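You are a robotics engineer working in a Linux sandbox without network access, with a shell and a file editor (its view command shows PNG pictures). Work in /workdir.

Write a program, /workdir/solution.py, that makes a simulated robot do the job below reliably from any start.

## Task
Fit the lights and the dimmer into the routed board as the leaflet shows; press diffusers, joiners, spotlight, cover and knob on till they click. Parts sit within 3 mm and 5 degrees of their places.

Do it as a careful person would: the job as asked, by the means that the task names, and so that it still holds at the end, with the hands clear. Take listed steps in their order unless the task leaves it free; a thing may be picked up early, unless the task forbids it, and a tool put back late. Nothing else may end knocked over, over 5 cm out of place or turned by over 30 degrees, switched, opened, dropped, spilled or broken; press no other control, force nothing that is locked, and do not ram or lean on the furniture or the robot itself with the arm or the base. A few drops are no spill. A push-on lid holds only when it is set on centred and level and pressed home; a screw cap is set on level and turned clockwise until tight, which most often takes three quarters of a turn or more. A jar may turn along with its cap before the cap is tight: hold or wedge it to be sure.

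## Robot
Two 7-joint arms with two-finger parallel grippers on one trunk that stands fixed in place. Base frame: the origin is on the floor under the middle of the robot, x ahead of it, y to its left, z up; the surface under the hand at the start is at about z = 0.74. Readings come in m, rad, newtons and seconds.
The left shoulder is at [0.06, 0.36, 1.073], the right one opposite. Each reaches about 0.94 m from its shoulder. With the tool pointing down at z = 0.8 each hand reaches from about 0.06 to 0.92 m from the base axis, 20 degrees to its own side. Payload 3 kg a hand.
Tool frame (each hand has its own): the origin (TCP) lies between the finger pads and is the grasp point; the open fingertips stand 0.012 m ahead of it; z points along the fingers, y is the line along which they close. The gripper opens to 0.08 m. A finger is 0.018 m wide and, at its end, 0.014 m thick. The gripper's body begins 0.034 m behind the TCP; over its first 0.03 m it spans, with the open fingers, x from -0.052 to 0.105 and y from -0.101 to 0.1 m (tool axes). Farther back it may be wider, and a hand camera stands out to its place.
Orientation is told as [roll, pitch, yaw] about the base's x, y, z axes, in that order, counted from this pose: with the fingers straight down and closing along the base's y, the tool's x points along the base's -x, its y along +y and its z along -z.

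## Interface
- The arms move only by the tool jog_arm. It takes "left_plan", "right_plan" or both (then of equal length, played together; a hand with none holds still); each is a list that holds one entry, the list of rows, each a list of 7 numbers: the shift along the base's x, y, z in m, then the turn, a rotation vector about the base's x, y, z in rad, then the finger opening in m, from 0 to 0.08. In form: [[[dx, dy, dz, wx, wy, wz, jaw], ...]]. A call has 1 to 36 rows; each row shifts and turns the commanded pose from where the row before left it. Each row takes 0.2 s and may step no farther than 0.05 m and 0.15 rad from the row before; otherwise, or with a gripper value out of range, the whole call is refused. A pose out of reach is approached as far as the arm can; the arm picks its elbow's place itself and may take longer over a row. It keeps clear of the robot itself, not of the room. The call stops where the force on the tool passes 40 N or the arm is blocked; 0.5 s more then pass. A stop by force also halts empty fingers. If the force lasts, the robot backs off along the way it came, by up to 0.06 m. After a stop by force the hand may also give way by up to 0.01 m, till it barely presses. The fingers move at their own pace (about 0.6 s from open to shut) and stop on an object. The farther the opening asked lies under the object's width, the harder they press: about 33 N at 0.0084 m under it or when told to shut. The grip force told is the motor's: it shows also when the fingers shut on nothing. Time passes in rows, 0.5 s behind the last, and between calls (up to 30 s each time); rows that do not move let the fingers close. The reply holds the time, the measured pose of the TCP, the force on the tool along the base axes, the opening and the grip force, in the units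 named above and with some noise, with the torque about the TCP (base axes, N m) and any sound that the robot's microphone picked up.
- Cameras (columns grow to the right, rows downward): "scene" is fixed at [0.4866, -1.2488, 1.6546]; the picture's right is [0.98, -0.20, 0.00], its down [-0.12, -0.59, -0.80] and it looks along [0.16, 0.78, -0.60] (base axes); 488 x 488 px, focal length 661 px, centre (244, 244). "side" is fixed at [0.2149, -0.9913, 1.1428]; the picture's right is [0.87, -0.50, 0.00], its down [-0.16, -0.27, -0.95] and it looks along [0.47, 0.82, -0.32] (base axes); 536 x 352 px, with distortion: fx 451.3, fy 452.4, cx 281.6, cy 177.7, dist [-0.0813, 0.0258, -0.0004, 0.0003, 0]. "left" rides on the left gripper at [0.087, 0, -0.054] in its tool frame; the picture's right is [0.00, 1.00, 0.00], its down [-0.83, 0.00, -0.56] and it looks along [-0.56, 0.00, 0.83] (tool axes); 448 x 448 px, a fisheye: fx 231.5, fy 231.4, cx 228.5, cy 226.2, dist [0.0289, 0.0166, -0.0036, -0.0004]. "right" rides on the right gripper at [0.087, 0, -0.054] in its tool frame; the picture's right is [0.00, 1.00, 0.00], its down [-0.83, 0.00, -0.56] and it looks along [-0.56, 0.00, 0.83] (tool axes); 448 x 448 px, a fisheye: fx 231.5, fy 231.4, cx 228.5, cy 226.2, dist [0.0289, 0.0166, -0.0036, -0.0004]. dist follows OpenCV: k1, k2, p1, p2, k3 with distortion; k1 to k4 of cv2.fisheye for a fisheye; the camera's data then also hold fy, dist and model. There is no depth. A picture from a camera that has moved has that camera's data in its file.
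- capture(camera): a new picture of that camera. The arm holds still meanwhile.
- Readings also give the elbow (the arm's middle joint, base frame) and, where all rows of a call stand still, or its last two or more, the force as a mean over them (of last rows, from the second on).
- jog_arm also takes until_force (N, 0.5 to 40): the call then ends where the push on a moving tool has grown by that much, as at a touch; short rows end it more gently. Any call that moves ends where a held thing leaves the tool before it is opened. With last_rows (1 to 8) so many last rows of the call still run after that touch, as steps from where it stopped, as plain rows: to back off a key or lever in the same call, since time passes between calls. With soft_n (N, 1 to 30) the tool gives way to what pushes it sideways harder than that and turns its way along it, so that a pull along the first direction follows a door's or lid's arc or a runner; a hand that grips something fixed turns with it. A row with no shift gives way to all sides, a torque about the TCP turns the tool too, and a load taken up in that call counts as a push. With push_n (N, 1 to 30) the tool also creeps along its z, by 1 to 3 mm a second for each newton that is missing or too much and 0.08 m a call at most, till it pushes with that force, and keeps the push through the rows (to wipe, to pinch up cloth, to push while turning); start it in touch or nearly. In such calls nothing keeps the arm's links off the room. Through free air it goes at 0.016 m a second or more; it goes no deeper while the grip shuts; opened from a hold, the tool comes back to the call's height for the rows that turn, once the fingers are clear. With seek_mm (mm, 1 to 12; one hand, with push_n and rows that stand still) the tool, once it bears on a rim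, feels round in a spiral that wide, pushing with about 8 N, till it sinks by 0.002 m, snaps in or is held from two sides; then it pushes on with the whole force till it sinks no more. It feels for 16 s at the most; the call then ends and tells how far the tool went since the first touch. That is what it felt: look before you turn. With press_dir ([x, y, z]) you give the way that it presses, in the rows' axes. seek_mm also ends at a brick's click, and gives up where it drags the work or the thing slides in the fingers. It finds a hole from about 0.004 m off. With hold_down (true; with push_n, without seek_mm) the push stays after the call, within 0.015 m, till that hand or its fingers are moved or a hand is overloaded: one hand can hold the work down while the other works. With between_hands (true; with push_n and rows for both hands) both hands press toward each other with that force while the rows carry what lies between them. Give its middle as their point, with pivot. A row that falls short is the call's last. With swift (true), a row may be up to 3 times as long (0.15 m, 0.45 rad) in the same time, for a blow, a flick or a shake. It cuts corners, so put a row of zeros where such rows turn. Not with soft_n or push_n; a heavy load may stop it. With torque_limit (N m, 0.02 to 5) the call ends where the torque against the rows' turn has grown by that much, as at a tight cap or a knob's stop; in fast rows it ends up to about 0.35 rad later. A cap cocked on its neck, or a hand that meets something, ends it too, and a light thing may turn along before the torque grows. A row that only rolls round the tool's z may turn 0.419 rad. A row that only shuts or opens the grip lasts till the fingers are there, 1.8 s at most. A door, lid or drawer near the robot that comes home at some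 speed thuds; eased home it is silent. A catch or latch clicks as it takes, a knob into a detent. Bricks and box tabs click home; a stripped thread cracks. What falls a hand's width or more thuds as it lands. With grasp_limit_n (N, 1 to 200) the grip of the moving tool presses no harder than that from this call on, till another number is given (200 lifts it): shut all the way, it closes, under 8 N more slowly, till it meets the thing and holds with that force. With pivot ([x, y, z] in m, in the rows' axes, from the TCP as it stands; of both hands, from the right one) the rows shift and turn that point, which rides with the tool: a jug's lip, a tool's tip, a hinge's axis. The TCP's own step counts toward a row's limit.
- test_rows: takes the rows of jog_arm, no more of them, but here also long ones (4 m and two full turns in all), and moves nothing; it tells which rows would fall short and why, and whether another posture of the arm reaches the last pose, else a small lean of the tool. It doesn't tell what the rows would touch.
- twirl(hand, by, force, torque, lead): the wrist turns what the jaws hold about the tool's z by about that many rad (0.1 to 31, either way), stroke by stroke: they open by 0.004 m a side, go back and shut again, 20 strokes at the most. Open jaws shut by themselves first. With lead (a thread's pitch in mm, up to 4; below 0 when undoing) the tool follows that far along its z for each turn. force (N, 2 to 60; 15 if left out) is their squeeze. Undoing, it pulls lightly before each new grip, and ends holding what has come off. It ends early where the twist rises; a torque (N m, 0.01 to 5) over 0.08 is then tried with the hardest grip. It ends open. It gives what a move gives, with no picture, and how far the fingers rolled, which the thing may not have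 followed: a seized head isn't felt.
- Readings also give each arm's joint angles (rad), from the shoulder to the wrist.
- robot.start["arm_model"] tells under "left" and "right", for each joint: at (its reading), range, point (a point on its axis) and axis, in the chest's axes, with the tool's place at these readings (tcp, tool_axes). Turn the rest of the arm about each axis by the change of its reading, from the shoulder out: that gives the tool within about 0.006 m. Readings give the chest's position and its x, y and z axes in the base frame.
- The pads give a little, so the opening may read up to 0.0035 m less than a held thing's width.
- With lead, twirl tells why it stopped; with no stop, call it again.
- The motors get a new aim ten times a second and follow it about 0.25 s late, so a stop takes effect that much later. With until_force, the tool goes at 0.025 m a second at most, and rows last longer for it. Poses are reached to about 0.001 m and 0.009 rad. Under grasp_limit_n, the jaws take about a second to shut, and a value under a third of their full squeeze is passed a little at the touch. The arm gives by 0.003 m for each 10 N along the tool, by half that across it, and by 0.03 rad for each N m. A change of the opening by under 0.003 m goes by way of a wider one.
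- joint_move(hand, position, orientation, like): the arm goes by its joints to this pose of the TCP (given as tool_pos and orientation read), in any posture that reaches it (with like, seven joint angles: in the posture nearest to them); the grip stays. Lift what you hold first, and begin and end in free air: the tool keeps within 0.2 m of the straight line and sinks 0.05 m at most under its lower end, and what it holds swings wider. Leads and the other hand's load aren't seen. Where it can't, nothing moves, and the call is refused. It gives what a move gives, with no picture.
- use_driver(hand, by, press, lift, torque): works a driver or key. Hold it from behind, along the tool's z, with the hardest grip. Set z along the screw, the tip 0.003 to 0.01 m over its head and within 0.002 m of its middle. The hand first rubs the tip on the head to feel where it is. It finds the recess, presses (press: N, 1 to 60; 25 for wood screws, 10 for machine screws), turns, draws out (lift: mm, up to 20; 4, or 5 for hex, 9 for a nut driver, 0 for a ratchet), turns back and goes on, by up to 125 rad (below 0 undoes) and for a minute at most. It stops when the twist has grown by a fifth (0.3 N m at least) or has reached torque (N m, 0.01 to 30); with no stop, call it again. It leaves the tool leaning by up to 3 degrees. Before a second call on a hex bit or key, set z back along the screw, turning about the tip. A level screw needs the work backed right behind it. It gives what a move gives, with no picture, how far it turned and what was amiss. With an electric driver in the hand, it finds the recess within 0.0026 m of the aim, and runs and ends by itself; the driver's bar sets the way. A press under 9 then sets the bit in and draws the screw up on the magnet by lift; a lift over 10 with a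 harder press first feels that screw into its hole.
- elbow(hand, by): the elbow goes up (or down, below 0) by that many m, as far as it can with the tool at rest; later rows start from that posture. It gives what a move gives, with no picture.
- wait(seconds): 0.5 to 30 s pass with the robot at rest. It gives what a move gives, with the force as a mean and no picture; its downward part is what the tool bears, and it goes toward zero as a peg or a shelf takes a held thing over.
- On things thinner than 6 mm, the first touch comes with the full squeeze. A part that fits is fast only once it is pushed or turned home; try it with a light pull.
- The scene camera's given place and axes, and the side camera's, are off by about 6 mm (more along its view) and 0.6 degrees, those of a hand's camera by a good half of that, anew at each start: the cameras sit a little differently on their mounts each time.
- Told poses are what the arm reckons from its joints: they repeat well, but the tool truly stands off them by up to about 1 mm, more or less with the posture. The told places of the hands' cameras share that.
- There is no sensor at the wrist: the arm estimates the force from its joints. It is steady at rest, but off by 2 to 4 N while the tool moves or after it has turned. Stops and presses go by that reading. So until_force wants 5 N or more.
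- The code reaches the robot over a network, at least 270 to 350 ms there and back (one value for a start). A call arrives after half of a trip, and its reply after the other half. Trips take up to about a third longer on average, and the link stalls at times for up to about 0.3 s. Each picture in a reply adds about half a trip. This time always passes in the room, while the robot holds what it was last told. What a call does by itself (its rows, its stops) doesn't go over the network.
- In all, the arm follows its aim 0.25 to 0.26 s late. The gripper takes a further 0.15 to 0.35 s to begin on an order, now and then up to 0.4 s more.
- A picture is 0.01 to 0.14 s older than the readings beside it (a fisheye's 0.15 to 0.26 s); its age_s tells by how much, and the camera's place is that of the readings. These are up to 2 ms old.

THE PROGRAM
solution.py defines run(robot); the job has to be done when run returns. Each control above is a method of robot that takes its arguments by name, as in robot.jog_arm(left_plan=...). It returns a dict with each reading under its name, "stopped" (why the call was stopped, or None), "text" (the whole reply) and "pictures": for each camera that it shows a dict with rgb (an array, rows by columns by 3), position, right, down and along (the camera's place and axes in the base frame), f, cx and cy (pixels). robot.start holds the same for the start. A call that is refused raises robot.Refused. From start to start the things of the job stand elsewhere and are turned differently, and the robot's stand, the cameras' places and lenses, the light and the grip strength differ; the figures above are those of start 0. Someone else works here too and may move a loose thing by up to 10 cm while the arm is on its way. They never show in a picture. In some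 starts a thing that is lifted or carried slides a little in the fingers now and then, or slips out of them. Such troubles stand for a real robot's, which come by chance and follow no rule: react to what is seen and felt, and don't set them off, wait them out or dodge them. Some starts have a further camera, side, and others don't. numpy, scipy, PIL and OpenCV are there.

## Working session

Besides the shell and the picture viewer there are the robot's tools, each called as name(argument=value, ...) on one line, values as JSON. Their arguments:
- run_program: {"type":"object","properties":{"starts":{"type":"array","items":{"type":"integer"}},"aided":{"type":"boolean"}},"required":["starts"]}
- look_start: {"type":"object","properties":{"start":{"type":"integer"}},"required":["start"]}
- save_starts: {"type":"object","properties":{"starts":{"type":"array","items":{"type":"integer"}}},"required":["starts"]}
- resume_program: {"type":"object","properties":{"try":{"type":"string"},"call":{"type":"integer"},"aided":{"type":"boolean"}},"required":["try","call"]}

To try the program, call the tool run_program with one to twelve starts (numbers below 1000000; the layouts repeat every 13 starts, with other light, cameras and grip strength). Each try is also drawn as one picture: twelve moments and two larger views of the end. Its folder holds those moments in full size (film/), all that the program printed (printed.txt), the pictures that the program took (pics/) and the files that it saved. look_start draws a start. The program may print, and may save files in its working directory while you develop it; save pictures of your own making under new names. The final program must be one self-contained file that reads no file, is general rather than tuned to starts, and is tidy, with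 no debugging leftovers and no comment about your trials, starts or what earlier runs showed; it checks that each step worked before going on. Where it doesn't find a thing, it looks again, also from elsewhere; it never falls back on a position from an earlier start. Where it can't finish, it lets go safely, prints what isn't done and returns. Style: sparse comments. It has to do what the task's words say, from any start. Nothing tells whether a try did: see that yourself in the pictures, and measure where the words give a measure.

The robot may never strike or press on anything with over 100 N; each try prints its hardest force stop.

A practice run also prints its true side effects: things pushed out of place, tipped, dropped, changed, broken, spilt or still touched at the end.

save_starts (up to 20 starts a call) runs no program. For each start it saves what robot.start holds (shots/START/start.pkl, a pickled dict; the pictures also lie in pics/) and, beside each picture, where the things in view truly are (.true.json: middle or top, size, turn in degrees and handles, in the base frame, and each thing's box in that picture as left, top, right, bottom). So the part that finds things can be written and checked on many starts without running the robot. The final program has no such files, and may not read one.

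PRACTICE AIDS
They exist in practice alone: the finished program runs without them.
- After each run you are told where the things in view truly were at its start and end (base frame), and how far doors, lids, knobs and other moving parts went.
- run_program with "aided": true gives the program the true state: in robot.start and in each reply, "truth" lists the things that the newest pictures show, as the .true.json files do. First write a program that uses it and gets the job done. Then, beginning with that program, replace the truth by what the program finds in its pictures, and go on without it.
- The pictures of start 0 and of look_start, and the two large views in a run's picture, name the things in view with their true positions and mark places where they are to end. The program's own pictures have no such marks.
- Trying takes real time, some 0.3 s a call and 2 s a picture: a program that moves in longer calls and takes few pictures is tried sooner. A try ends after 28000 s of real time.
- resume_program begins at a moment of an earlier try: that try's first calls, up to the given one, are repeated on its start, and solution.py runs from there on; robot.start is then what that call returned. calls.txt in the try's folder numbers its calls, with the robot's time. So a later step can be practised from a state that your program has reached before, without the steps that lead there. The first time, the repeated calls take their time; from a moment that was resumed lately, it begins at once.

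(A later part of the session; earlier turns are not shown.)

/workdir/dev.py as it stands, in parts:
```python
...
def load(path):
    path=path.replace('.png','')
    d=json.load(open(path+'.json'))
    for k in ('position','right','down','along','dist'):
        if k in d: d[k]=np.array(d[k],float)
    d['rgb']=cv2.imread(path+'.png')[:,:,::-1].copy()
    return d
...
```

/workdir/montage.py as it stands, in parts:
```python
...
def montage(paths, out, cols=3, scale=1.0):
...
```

```bash
cd /workdir && ls -la && ls runs && cat lib0.py && cat dev.py && cat montage.py
```

```text
total 43248
drwxr-xr-x  7 agent agent     4096 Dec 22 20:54 .
drwxr-xr-x 22 root  root      4096 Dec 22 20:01 ..
-rw-r--r--  1 agent agent 44219593 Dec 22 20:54 ba.pkl
-rw-r--r--  1 agent agent     4596 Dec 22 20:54 ba.py
-rw-r--r--  1 agent agent      600 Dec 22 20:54 crops.py
-rw-r--r--  1 agent agent     1214 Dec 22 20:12 dev.py
-rw-r--r--  1 agent agent     1485 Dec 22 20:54 he.py
-rw-r--r--  1 agent agent     3317 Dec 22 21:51 lib0.py
-rw-r--r--  1 agent agent      630 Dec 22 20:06 montage.py
drwxr-xr-x  2 agent agent     4096 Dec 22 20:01 pics
drwxr-xr-x 15 agent agent     4096 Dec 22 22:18 runs
drwxr-xr-x 15 agent agent     4096 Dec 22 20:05 shots
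-rw-r--r--  1 agent agent     4169 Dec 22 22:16 solution.py
drwxr-xr-x  3 agent agent     4096 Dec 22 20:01 start0
drwxr-xr-x  2 agent agent     4096 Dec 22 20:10 v
002_start0
003_start0
004_start7
005_start7
006_start0
007_start7
008_start13
008_start14
008_start15
008_start16
008_start17
008_start18
008_start19
import numpy as np, cv2, pickle
from scipy.spatial.transform import Rotation as Rot
R0=np.diag([-1.,1,-1])
def Rof(rpy): return Rot.from_euler('xyz',rpy).as_matrix()@R0
def pose(yaw,lean=0,roll=0):
    "yaw: heading (deg); lean: fingertips swing toward the camera side (deg)"
    return Rot.from_euler('ZYX',[yaw,lean,roll],degrees=True).as_matrix()@R0
def ypr(R): return np.round(Rot.from_matrix(R@R0).as_euler('ZYX',degrees=True),2)
class Arm:
    def __init__(s,robot,name):
        s.r=robot;s.n=name;s.upd(robot.start);s.p=s.mp.copy();s.R=s.mR.copy();s.jaw=min(0.08,robot.start[name+'_finger_gap'])
    def upd(s,o):
        s.o=o;s.mp=np.array(o[s.n+'_tool_pos']);s.mR=Rof(o[s.n+'_orientation']);s.F=np.array(o[s.n+'_ft_force']);s.gap=o[s.n+'_finger_gap']
    def jog(s,rows,**kw):
        o=s.r.jog_arm(**{s.n+'_plan':[[list(map(float,r)) for r in rows]]},**kw); s.upd(o); return o
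    def go(s,p=None,R=None,jaw=None,step=0.04,rstep=0.14,still=0,**kw):
        R=s.R if R is None else R
        p=s.p if p is None else np.array(p,float)
        if jaw is not None: s.jaw=jaw
        d=p-s.p; w=Rot.from_matrix(R@s.R.T).as_rotvec()
        n=int(max(1,np.ceil(np.linalg.norm(d)/step),np.ceil(np.linalg.norm(w)/rstep)))
        rows=[[*(d/n),*(w/n),s.jaw]]*n+[[0]*6+[s.jaw]]*still
        for i in range(0,len(rows),36):
            o=s.jog(rows[i:i+36],**kw)
            if o['stopped']: break
        s.p=p;s.R=R
        if o['stopped'] or np.linalg.norm(s.mp-p)>0.004:
            s.p=s.mp.copy();s.R=s.mR.copy()
        return o
    def show(s,tag='',full=False):
        o=s.o
        print(tag,o['time'],'p',s.mp,'err',np.round((s.mp-s.p)*1000,1),ypr(s.mR),'F',s.F,'T',o[s.n+'_torque'],'gap',s.gap,o[s.n+'_gripper_force'],'q',o[s.n+'_joint angles'],'|',o['stopped'])
        ex=[l for l in o['text'].split('\n') if not l.startswith(('left_','right_','time','chest','left joints','right joints'))]
        if ex: print('     ',ex)
def truth(o,name): return [t for t in o['truth'] if t['name']==name]
np.set_printoptions(suppress=True,precision=4,linewidth=200)
SHOTS=[]
def snap(A,tag):
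    o=A.r.wait(seconds=0.5)
    d=np.array(o[A.n+'_tool_pos'])-A.mp
    A.upd(o)
    k=A.r.capture(camera=A.n); o['truth']=k.get('truth')
    c=dict(k['pictures'][A.n]); c.update(tag=tag,hand=A.n,tool=A.mp.copy(),R=A.mR.copy(),q=o[A.n+'_joint angles'],gap=A.gap,truth=o.get('truth'),time=o['time'])
    SHOTS.append(c); print('snap',tag,'drift',np.round(d*1000,1),'err',np.round((A.mp-A.p)*1000,1),ypr(A.mR),o[A.n+'_joint angles'])
    return c
def dump(): pickle.dump(SHOTS,open('shots.pkl','wb'))
def turn(A,p,y0,y1,lean=0):
    n=int(abs(y1-y0)//100)+1; p0=A.p.copy()
    for k in range(1,n+1):
        o=A.go(p0+(np.array(p)-p0)*k/n,pose(y0+(y1-y0)*k/n,lean))
    return o
def extra(o): return [l[:150] for l in o['text'].split('\n') if not l.startswith(('left_','right_','time','chest','left joints','right joints','stops so far'))]
def fine(A,p,R,n=4,tol=0.00015):
    out=[]
    for k in range(n):
        d=np.array(p)-A.mp; w=Rot.from_matrix(R@A.mR.T).as_rotvec()
        out.append((np.round(d*1000,1).tolist(),np.round(w*1000).tolist()))
        if np.abs(d).max()<tol and np.abs(w).max()<0.002: break
        A.jog([[*d,*w,A.jaw],[0]*6+[A.jaw],[0]*6+[A.jaw]])
    A.p=np.array(p,float);A.R=R
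    return out
import json, cv2, numpy as np, pickle, glob, os
from montage import montage
def load(path):
    path=path.replace('.png','')
    d=json.load(open(path+'.json'))
    for k in ('position','right','down','along','dist'):
        if k in d: d[k]=np.array(d[k],float)
    d['rgb']=cv2.imread(path+'.png')[:,:,::-1].copy()
    return d
def proj(c,P):
    R=np.array([c['right'],c['down'],c['along']])
    q=(np.asarray(P)-c['position'])@R.T
    if c.get('model')=='fisheye':
        r=np.hypot(q[...,0],q[...,1])+1e-12; th=np.arctan2(r,q[...,2]); k=c['dist']; t2=th*th
        s=th*(1+t2*(k[0]+t2*(k[1]+t2*(k[2]+t2*k[3]))))/r
        x,y=q[...,0]*s,q[...,1]*s
    else:
        x,y=q[...,0]/q[...,2],q[...,1]/q[...,2]
        if 'dist' in c:
            k=c['dist']; r2=x*x+y*y; s=1+r2*(k[0]+r2*(k[1]+r2*k[4])); x,y=x*s,y*s
    return np.stack([c['f']*x+c['cx']-.5,c.get('fy',c['f'])*y+c['cy']-.5],-1)
def ortho(c,centre,yaw,w,h,z,res):
    u,v=np.meshgrid(np.arange(-w/2,w/2,res),np.arange(h/2,-h/2,-res))
    co,si=np.cos(yaw),np.sin(yaw)
    P=np.stack([centre[0]+co*u-si*v,centre[1]+si*u+co*v,np.full_like(u,z)],-1)
    p=proj(c,P).astype(np.float32)
    return cv2.remap(c['rgb'],p[...,0],p[...,1],cv2.INTER_CUBIC)
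import sys, cv2, numpy as np
def montage(paths, out, cols=3, scale=1.0):
    ims=[cv2.imread(p) if isinstance(p,str) else p for p in paths]
    ims=[cv2.resize(i,None,fx=scale,fy=scale,interpolation=cv2.INTER_CUBIC if scale>1 else cv2.INTER_AREA) for i in ims]
    h=max(i.shape[0] for i in ims); w=max(i.shape[1] for i in ims)
    rows=(len(ims)+cols-1)//cols
    M=np.zeros((rows*h,cols*w,3),np.uint8)
    for k,i in enumerate(ims):
        M[k//cols*h:k//cols*h+i.shape[0],k%cols*w:k%cols*w+i.shape[1]]=i
    cv2.imwrite(out,M)
if __name__=='__main__':
    montage(sys.argv[4:],sys.argv[1],int(sys.argv[2]),float(sys.argv[3]))
```

```bash
cd /workdir && cat solution.py | tail -60 && cat ba.py && cat he.py && cat shots/0/pics/000_scene.true.json 2>/dev/null | head -80; ls shots/0 shots/0/pics
```

```text
        o=s.r.jog_arm(**{s.n+'_plan':[[list(map(float,r)) for r in rows]]},**kw); s.upd(o); return o
    def go(s,p=None,R=None,jaw=None,step=0.04,rstep=0.14,still=0,**kw):
        R=s.R if R is None else R
        p=s.p if p is None else np.array(p,float)
        if jaw is not None: s.jaw=jaw
        d=p-s.p; w=Rot.from_matrix(R@s.R.T).as_rotvec()
        n=int(max(1,np.ceil(np.linalg.norm(d)/step),np.ceil(np.linalg.norm(w)/rstep)))
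        rows=[[*(d/n),*(w/n),s.jaw]]*n+[[0]*6+[s.jaw]]*still
        for i in range(0,len(rows),36):
            o=s.jog(rows[i:i+36],**kw)
            if o['stopped']: break
        s.p=p;s.R=R
        if o['stopped'] or np.linalg.norm(s.mp-p)>0.004:
            s.p=s.mp.copy();s.R=s.mR.copy()
        return o
    def show(s,tag='',full=False):
        o=s.o
        print(tag,o['time'],'p',s.mp,'err',np.round((s.mp-s.p)*1000,1),ypr(s.mR),'F',s.F,'T',o[s.n+'_torque'],'gap',s.gap,o[s.n+'_gripper_force'],'q',o[s.n+'_joint angles'],'|',o['stopped'])
        ex=[l for l in o['text'].split('\n') if not l.startswith(('left_','right_','time','chest','left joints','right joints'))]
        if ex: print('     ',ex)
def truth(o,name): return [t for t in o['truth'] if t['name']==name]
np.set_printoptions(suppress=True,precision=4,linewidth=200)
SHOTS=[]
def snap(A,tag):
    o=A.r.wait(seconds=0.5)
    d=np.array(o[A.n+'_tool_pos'])-A.mp
    A.upd(o)
    k=A.r.capture(camera=A.n); o['truth']=k.get('truth')
    c=dict(k['pictures'][A.n]); c.update(tag=tag,hand=A.n,tool=A.mp.copy(),R=A.mR.copy(),q=o[A.n+'_joint angles'],gap=A.gap,truth=o.get('truth'),time=o['time'])
    SHOTS.append(c); print('snap',tag,'drift',np.round(d*1000,1),'err',np.round((A.mp-A.p)*1000,1),ypr(A.mR),o[A.n+'_joint angles'])
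    return c
def dump(): pickle.dump(SHOTS,open('shots.pkl','wb'))
def turn(A,p,y0,y1,lean=0):
    n=int(abs(y1-y0)//100)+1; p0=A.p.copy()
    for k in range(1,n+1):
        o=A.go(p0+(np.array(p)-p0)*k/n,pose(y0+(y1-y0)*k/n,lean))
    return o
def extra(o): return [l[:150] for l in o['text'].split('\n') if not l.startswith(('left_','right_','time','chest','left joints','right joints','stops so far'))]
def fine(A,p,R,n=4,tol=0.00015):
    out=[]
    for k in range(n):
        d=np.array(p)-A.mp; w=Rot.from_matrix(R@A.mR.T).as_rotvec()
        out.append((np.round(d*1000,1).tolist(),np.round(w*1000).tolist()))
        if np.abs(d).max()<tol and np.abs(w).max()<0.002: break
        A.jog([[*d,*w,A.jaw],[0]*6+[A.jaw],[0]*6+[A.jaw]])
    A.p=np.array(p,float);A.R=R
    return out
def run(robot):
    L=Arm(robot,'left');A=Arm(robot,'right')
    for H in (L,A):
        c=dict(robot.start['pictures'][H.n]); c.update(tag='start',hand=H.n,tool=H.mp.copy(),R=H.mR.copy(),gap=0.08,truth=robot.start['truth']); SHOTS.append(c)
    b=np.array(truth(robot.start,'routed board')[0]['centre'])
    A.go([0.5,-0.45,1.05])
    for H,sg in ((L,1),(A,-1)):
        y=0
        for (x,dy,z,yaw,lean) in [(0.68,0.33,0.94,0,0),(0.73,0.04,0.92,0,0),(0.73,0.06,0.88,-90,5),(0.72,0.03,0.90,-180,20),(0.66,0.28,0.92,-180,15),(0.80,0.33,0.92,-180,25)]:
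            turn(H,[x,b[1]+dy*sg,z],y,yaw*sg,lean); y=yaw*sg; H.go(still=2)
            k=robot.capture(camera=H.n); c=dict(k['pictures'][H.n]); c.update(tag='survey',hand=H.n,tool=H.mp.copy(),R=H.mR.copy(),gap=0.08,truth=k['truth']); SHOTS.append(c)
        turn(H,[0.5,0.45*sg,1.0],y,0)
    dump()
from dev import *
from scipy.spatial.transform import Rotation as Rot
from scipy.optimize import least_squares
from scipy.ndimage import map_coordinates
import sys
np.set_printoptions(suppress=True,precision=3,linewidth=200)
def projq(c,q):
    r=np.hypot(q[...,0],q[...,1])+1e-12; th=np.arctan2(r,q[...,2]); k=c['dist']; t2=th*th
    s=th*(1+t2*(k[0]+t2*(k[1]+t2*(k[2]+t2*k[3]))))/r
    return np.stack([c['f']*q[...,0]*s+c['cx']-.5,c['fy']*q[...,1]*s+c['cy']-.5],-1)
# geometry mm: name:(x,y,w,h) or circle (x,y,d)
G0=dict(j1=(-125,70,31),j2=(125,70,31),j3=(125,-70,31),spot=(0,-30,49),long=(0,70,211,19),med=(125,0,19,103),short=(-125,18,19,67),mod=(-125,-54,45,45),board=(0,0,340,220))
def pts(G):
    P=[];N=[];K=[]
    for k,(n,g) in enumerate(G.items()):
        if len(g)==3:
            a=np.linspace(0,2*np.pi,40,endpoint=False); nn=np.c_[np.cos(a),np.sin(a)]
            P.append(np.array(g[:2])+nn*g[2]/2);N.append(nn);K+= [k]*40
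        else:
            for ax in (0,1):
                m=max(4,int(G0[n][3-ax]/4)); f=1-4/G0[n][3-ax]
                for sg in (-1,1):
                    p=np.zeros((m,2));p[:,ax]=g[ax]+sg*g[2+ax]/2;p[:,1-ax]=g[1-ax]+np.linspace(-f,f,m)*g[3-ax]/2
                    nn=np.zeros((m,2));nn[:,ax]=sg*(-1 if n=='board' else 1)
                    P.append(p);N.append(nn);K+=[k]*m
    P=np.vstack(P)/1000;N=np.vstack(N)
    return np.c_[P,np.zeros(len(P))],np.c_[N,np.zeros(len(N))],np.array(K)
def measure(c,R,t,P,N,L):
    p=projq(c,P@R.T+t); T=np.cross([0,0,1],N)
    tt=projq(c,(P+T*1e-4)@R.T+t)-p; tt/=np.linalg.norm(tt,axis=1)[:,None]
    n=np.c_[-tt[:,1],tt[:,0]]; nn=projq(c,(P+N*1e-4)@R.T+t)-p; n*=np.sign((n*nn).sum(1))[:,None]
    s=np.arange(-L,L+.01,.25)
    pr=0
    for a in (-1,0,1):
        X=p[:,None]+s[None,:,None]*n[:,None]+a*tt[:,None]
        pr=pr+map_coordinates(c['g'],[X[...,1],X[...,0]],order=3,prefilter=False,mode='nearest')/3
    d=(pr[:,4:]-pr[:,:-4]); s=s[2:-2]
    i=d.argmax(1).clip(1,len(s)-2); r=np.arange(len(i))
    a,b,cc=d[r,i-1],d[r,i],d[r,i+1]
    off=s[i]+.25*(0.5*(a-cc)/np.minimum(a-2*b+cc,-1e-9)).clip(-1,1)
    ok=(b>0.05*c['g'].max())&(np.hypot(p[:,0]-224,p[:,1]-224)<235)&(p>4).all(1)&(p<443).all(1)&(p[:,1]<350)&~((p[:,1]>280)&((abs(p[:,0]-95)<65)|(abs(p[:,0]-355)<65)))&(abs(off)<L-1)
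    return p+off[:,None]*n,n,ok
def pnp(c,R,t,G,Ls=(8,5,3,3)):
    P,N,K=pts(G); bias=0
    for L in Ls:
        m,n,ok=measure(c,R,t,P,N,L); ok&=K<8
        def res(x):
            R2=Rot.from_rotvec(x[:3]).as_matrix()@R
            return ((projq(c,P[ok]@R2.T+t+x[3:6])-m[ok])*n[ok]).sum(1)+x[6]
        r=least_squares(res,np.zeros(7),loss='cauchy',f_scale=0.15 if L<4 else 1,x_scale=[1e-2]*3+[1e-3]*3+[1])
        x=r.x; R=Rot.from_rotvec(x[:3]).as_matrix()@R; t=t+x[3:6]
    return R,t,x[6],1.48*np.median(abs(r.fun)),ok.sum()
def prep(c,gam=2.2):
    c['g']=((c['rgb']/255.)**gam).mean(2)
if __name__=='__main__':
    S=pickle.load(open('runs/005_start7/shots.pkl','rb'))[:20]
    Rb=Rot.from_euler('z',-88,degrees=True).as_matrix(); tb=np.array([0.778,-0.037,0.764])
    gam=float(sys.argv[1])
    for c in S:
        prep(c,gam); Rc=np.array([c['right'],c['down'],c['along']])
        c['Rq'],c['tq'],c['b'],sd,n=pnp(c,Rc@Rb,Rc@(tb-c['position']),G0,(12,8,5,3,3))
        print(c['hand'],'bias %.2f sd %.2f n %d'%(c['b'],sd,n))
    # joint geometry
    keys=list(G0); g0=np.concatenate([G0[k] for k in keys]).astype(float)
    def toG(g):
        G={};i=0
        for k in keys: G[k]=g[i:i+len(G0[k])];i+=len(G0[k])
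        return G
    g=g0.copy()
    for it in range(3):
        P,N,K=pts(toG(g)); M=[measure(c,c['Rq'],c['tq'],P,N,2.5) for c in S]
        def res(x):
            P,_,_=pts(toG(x[:len(g)])); out=[]
            for i,(c,(m,n,ok)) in enumerate(zip(S,M)):
                y=x[len(g)+7*i:][:7]; R2=Rot.from_rotvec(y[:3]).as_matrix()@c['Rq']
                out.append(((projq(c,P[ok]@R2.T+c['tq']+y[3:6])-m[ok])*n[ok]).sum(1)+y[6])
            out.append((x[len(g)-4:len(g)-1]-[0,0,340])*100); out.append([(x[1]-x[4])*100])
            out.append((x[len(g)+6::7].reshape(2,10)-x[len(g)+6::7].reshape(2,10).mean(1)[:,None]).ravel()*3)
            return np.concatenate(out)
        x0=np.r_[g,np.zeros(7*len(S))]
        r=least_squares(res,x0,loss='soft_l1',f_scale=0.1,x_scale='jac',max_nfev=12)
        g=r.x[:len(g)]
        for i,c in enumerate(S):
            y=r.x[len(g)+7*i:][:7]; c['Rq']=Rot.from_rotvec(y[:3]).as_matrix()@c['Rq']; c['tq']=c['tq']+y[3:6]; c['b']=y[6]
    print(toG(g),1.48*np.median(abs(r.fun)),np.array([c['b'] for c in S]))
    pickle.dump(S,open('ba.pkl','wb'))
from ba import *
S=pickle.load(open('ba.pkl','rb'))
G=dict(j1=(-125,70,31.6),j2=(125,70,31.6),j3=(125,-70,31.6),spot=(0,-30,49.6),long=(0,70,211.6,19.6),med=(125,0,19.6,103.6),short=(-125,18,19.6,67.6),mod=(-125,-56,45.6,45.6),board=(0,0,340,220))
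for c in S:
    c['Rq'],c['tq'],c['b'],sd,n=pnp(c,c['Rq'],c['tq'],G,(3,3)); print('%.2f %.2f'%(c['b'],sd),end=' | ')
print()
Rn=np.array([[0,1,0],[-0.8267,0,-0.5627],[-0.5627,0,0.8267]]).T
for hand in ('right','left'):
  C=[c for c in S if c['hand']==hand]
  for mode in ('cam','tool'):
    def res(x):
        Rb=Rot.from_rotvec(x[6:9]).as_matrix()@Rot.from_euler('z',-88,degrees=True).as_matrix(); tb=np.array([0.778,-0.037,0.764])+x[9:12]/1000; out=[]
        for c in C:
            if mode=='cam': Rt=np.array([c['right'],c['down'],c['along']]).T@Rn.T; pc=c['position']
            else: Rt=c['R']; pc=c['tool']+Rt@[0.087,0,-0.054]
            Rc=Rt@Rot.from_rotvec(x[:3]).as_matrix()@Rn; pc=pc+Rt@x[3:6]/1000
            Rm=Rb@c['Rq'].T; pm=tb-Rm@c['tq']
            # error of a point 0.15 ahead of the camera
            e=(pm+Rm@[0,0,0.15])-(pc+Rc@[0,0,0.15])
            out.append(np.r_[e*1000,Rot.from_matrix(Rm@Rc.T).as_rotvec()*200])
        return np.array(out)
    r=least_squares(lambda x:res(x).ravel(),np.zeros(12),x_scale='jac')
    print(hand,mode,'rot',np.degrees(r.x[:3]),'pos',r.x[3:6],'board rot',np.degrees(r.x[6:9]),'pos',r.x[9:12],'rms',res(r.x).std(0))
    if mode=='cam' or 1: print(np.round(res(r.x).T,2))
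{"time_s": 0.0, "things": [{"name": "routed board", "centre": [0.783, -0.09, 0.752], "size": [0.34, 0.22, 0.024], "yaw": 85.0, "tilt": 0, "foot_top_z": [0.74, 0.764], "box": [222, 201, 339, 305]}, {"name": "long light bar", "centre": [0.759, 0.118, 0.748], "size": [0.21, 0.018, 0.016], "yaw": -1.0, "tilt": 0, "foot_top_z": [0.74, 0.756], "box": [212, 193, 289, 209]}, {"name": "medium light bar", "centre": [0.736, 0.27, 0.748], "size": [0.102, 0.018, 0.016], "yaw": 32.0, "tilt": 0, "foot_top_z": [0.74, 0.756], "box": [215, 162, 244, 182]}, {"name": "short light bar", "centre": [0.615, 0.293, 0.748], "size": [0.066, 0.018, 0.016], "yaw": 25.0, "tilt": 0, "foot_top_z": [0.74, 0.756], "box": [170, 168, 183, 179]}, {"name": "dimmer module", "centre": [0.636, -0.409, 0.759], "size": [0.044, 0.044, 0.038], "yaw": 39.0, "tilt": 0, "foot_top_z": [0.74, 0.778], "box": [219, 345, 252, 376]}, {"name": "long diffuser", "centre": [0.72, 0.189, 0.748], "size": [0.21, 0.018, 0.016], "yaw": -8.0, "tilt": 0, "foot_top_z": [0.74, 0.756], "box": [186, 183, 268, 192]}, {"name": "medium diffuser", "centre": [0.904, 0.3, 0.748], "size": [0.102, 0.018, 0.016], "yaw": 32.0, "tilt": 0, "foot_top_z": [0.74, 0.756], "box": [271, 151, 301, 170]}, {"name": "short diffuser", "centre": [0.606, 0.046, 0.748], "size": [0.066, 0.018, 0.016], "yaw": -173.0, "tilt": 0, "foot_top_z": [0.74, 0.756], "box": [175, 219, 204, 230]}, {"name": "round joiner", "centre": [0.693, -0.521, 0.751], "size": [0.03, 0.03, 0.022], "yaw": -66.0, "tilt": 0, "foot_top_z": [0.74, 0.762], "box": [271, 392, 289, 413]}, {"name": "round joiner", "centre": [0.867, -0.308, 0.751], "size": [0.03, 0.03, 0.022], "yaw": -28.0, "tilt": 0, "foot_top_z": [0.74, 0.762], "box": [332, 299, 347, 316]}, {"name": "round joiner", "centre": [0.815,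 -0.413, 0.751], "size": [0.03, 0.03, 0.022], "yaw": 2.0, "tilt": 0, "foot_top_z": [0.74, 0.762], "box": [322, 339, 338, 358]}, {"name": "round spotlight", "centre": [0.726, -0.35, 0.751], "size": [0.054, 0.054, 0.022], "yaw": 83.0, "tilt": 0, "foot_top_z": [0.74, 0.762], "box": [262, 318, 290, 343]}, {"name": "dimmer cover", "centre": [0.853, -0.484, 0.747], "size": [0.053, 0.053, 0.015], "yaw": -50.0, "tilt": 0, "foot_top_z": [0.74, 0.755], "box": [340, 357, 382, 393]}, {"name": "dimmer knob", "centre": [0.723, -0.608, 0.749], "size": [0.028, 0.028, 0.018], "yaw": -108.0, "tilt": 0, "foot_top_z": [0.74, 0.758], "box": [301, 431, 319, 452]}]}shots/0:
pics
start.pkl

shots/0/pics:
000_left.json
000_left.png
000_left.true.json
000_right.json
000_right.png
000_right.true.json
000_scene.json
000_scene.png
000_scene.true.json
000_side.json
000_side.png
000_side.true.json
```

```bash
cd /workdir && cat > lay.py <<'E'
import json,numpy as np,cv2
ims=[]
for s in range(13):
    T={}
    for cam in('scene','left','right','side'):
        try: d=json.load(open(f'shots/{s}/pics/000_{cam}.true.json'))
        except: continue
        for t in d['things']: T[(t['name'],tuple(t['centre']))]=t
    im=np.full((330,640,3),255,np.uint8)
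    f=lambda x,y:(int(290-y*520),int(320-(x-0.45)*520))
    for x in (0.55,0.7,0.8,0.9): cv2.line(im,f(x,0.55),f(x,-0.7),(220,220,220),1)
    for sg in (1,-1):
        cv2.circle(im,f(0.06,0.36*sg),int(0.79*520),(0,160,0),1)
        cv2.circle(im,f(0.06,0.36*sg),int(0.87*520),(0,160,220),1)
    for t in T.values():
        c=t['centre'];a=np.radians(t['yaw']);R=np.array([[np.cos(a),-np.sin(a)],[np.sin(a),np.cos(a)]])
        P=np.array([[1,1],[1,-1],[-1,-1],[-1,1]])*np.array(t['size'][:2])/2@R.T+c[:2]
        col=(0,0,255) if 'diff' in t['name'] else (255,0,0) if 'bar' in t['name'] else (0,0,0)
        cv2.polylines(im,[np.array([f(*p) for p in P])],True,col,1)
        if 'board' in t['name']:
            for (x,y,w,h) in [(0,70,211,19),(125,0,19,103),(-125,18,19,67),(-125,-56,45,45),(0,-30,49,49)]:
                P=(np.array([[1,1],[1,-1],[-1,-1],[-1,1]])*[w/2,h/2]+[x,y])/1000@R.T+c[:2]
                cv2.polylines(im,[np.array([f(*p) for p in P])],True,(0,100,200),1)
        elif t['size'][0]<0.06: cv2.putText(im,t['name'].split()[-1][:2],f(*c[:2]),0,0.35,(0,0,0))
    cv2.putText(im,str(s),(5,20),0,0.6,(0,0,0))
    ims.append(im)
from montage import montage
montage(ims,'v/lay.png',3,1.0)
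E
python3 lay.py
```

```text
(no output)
```

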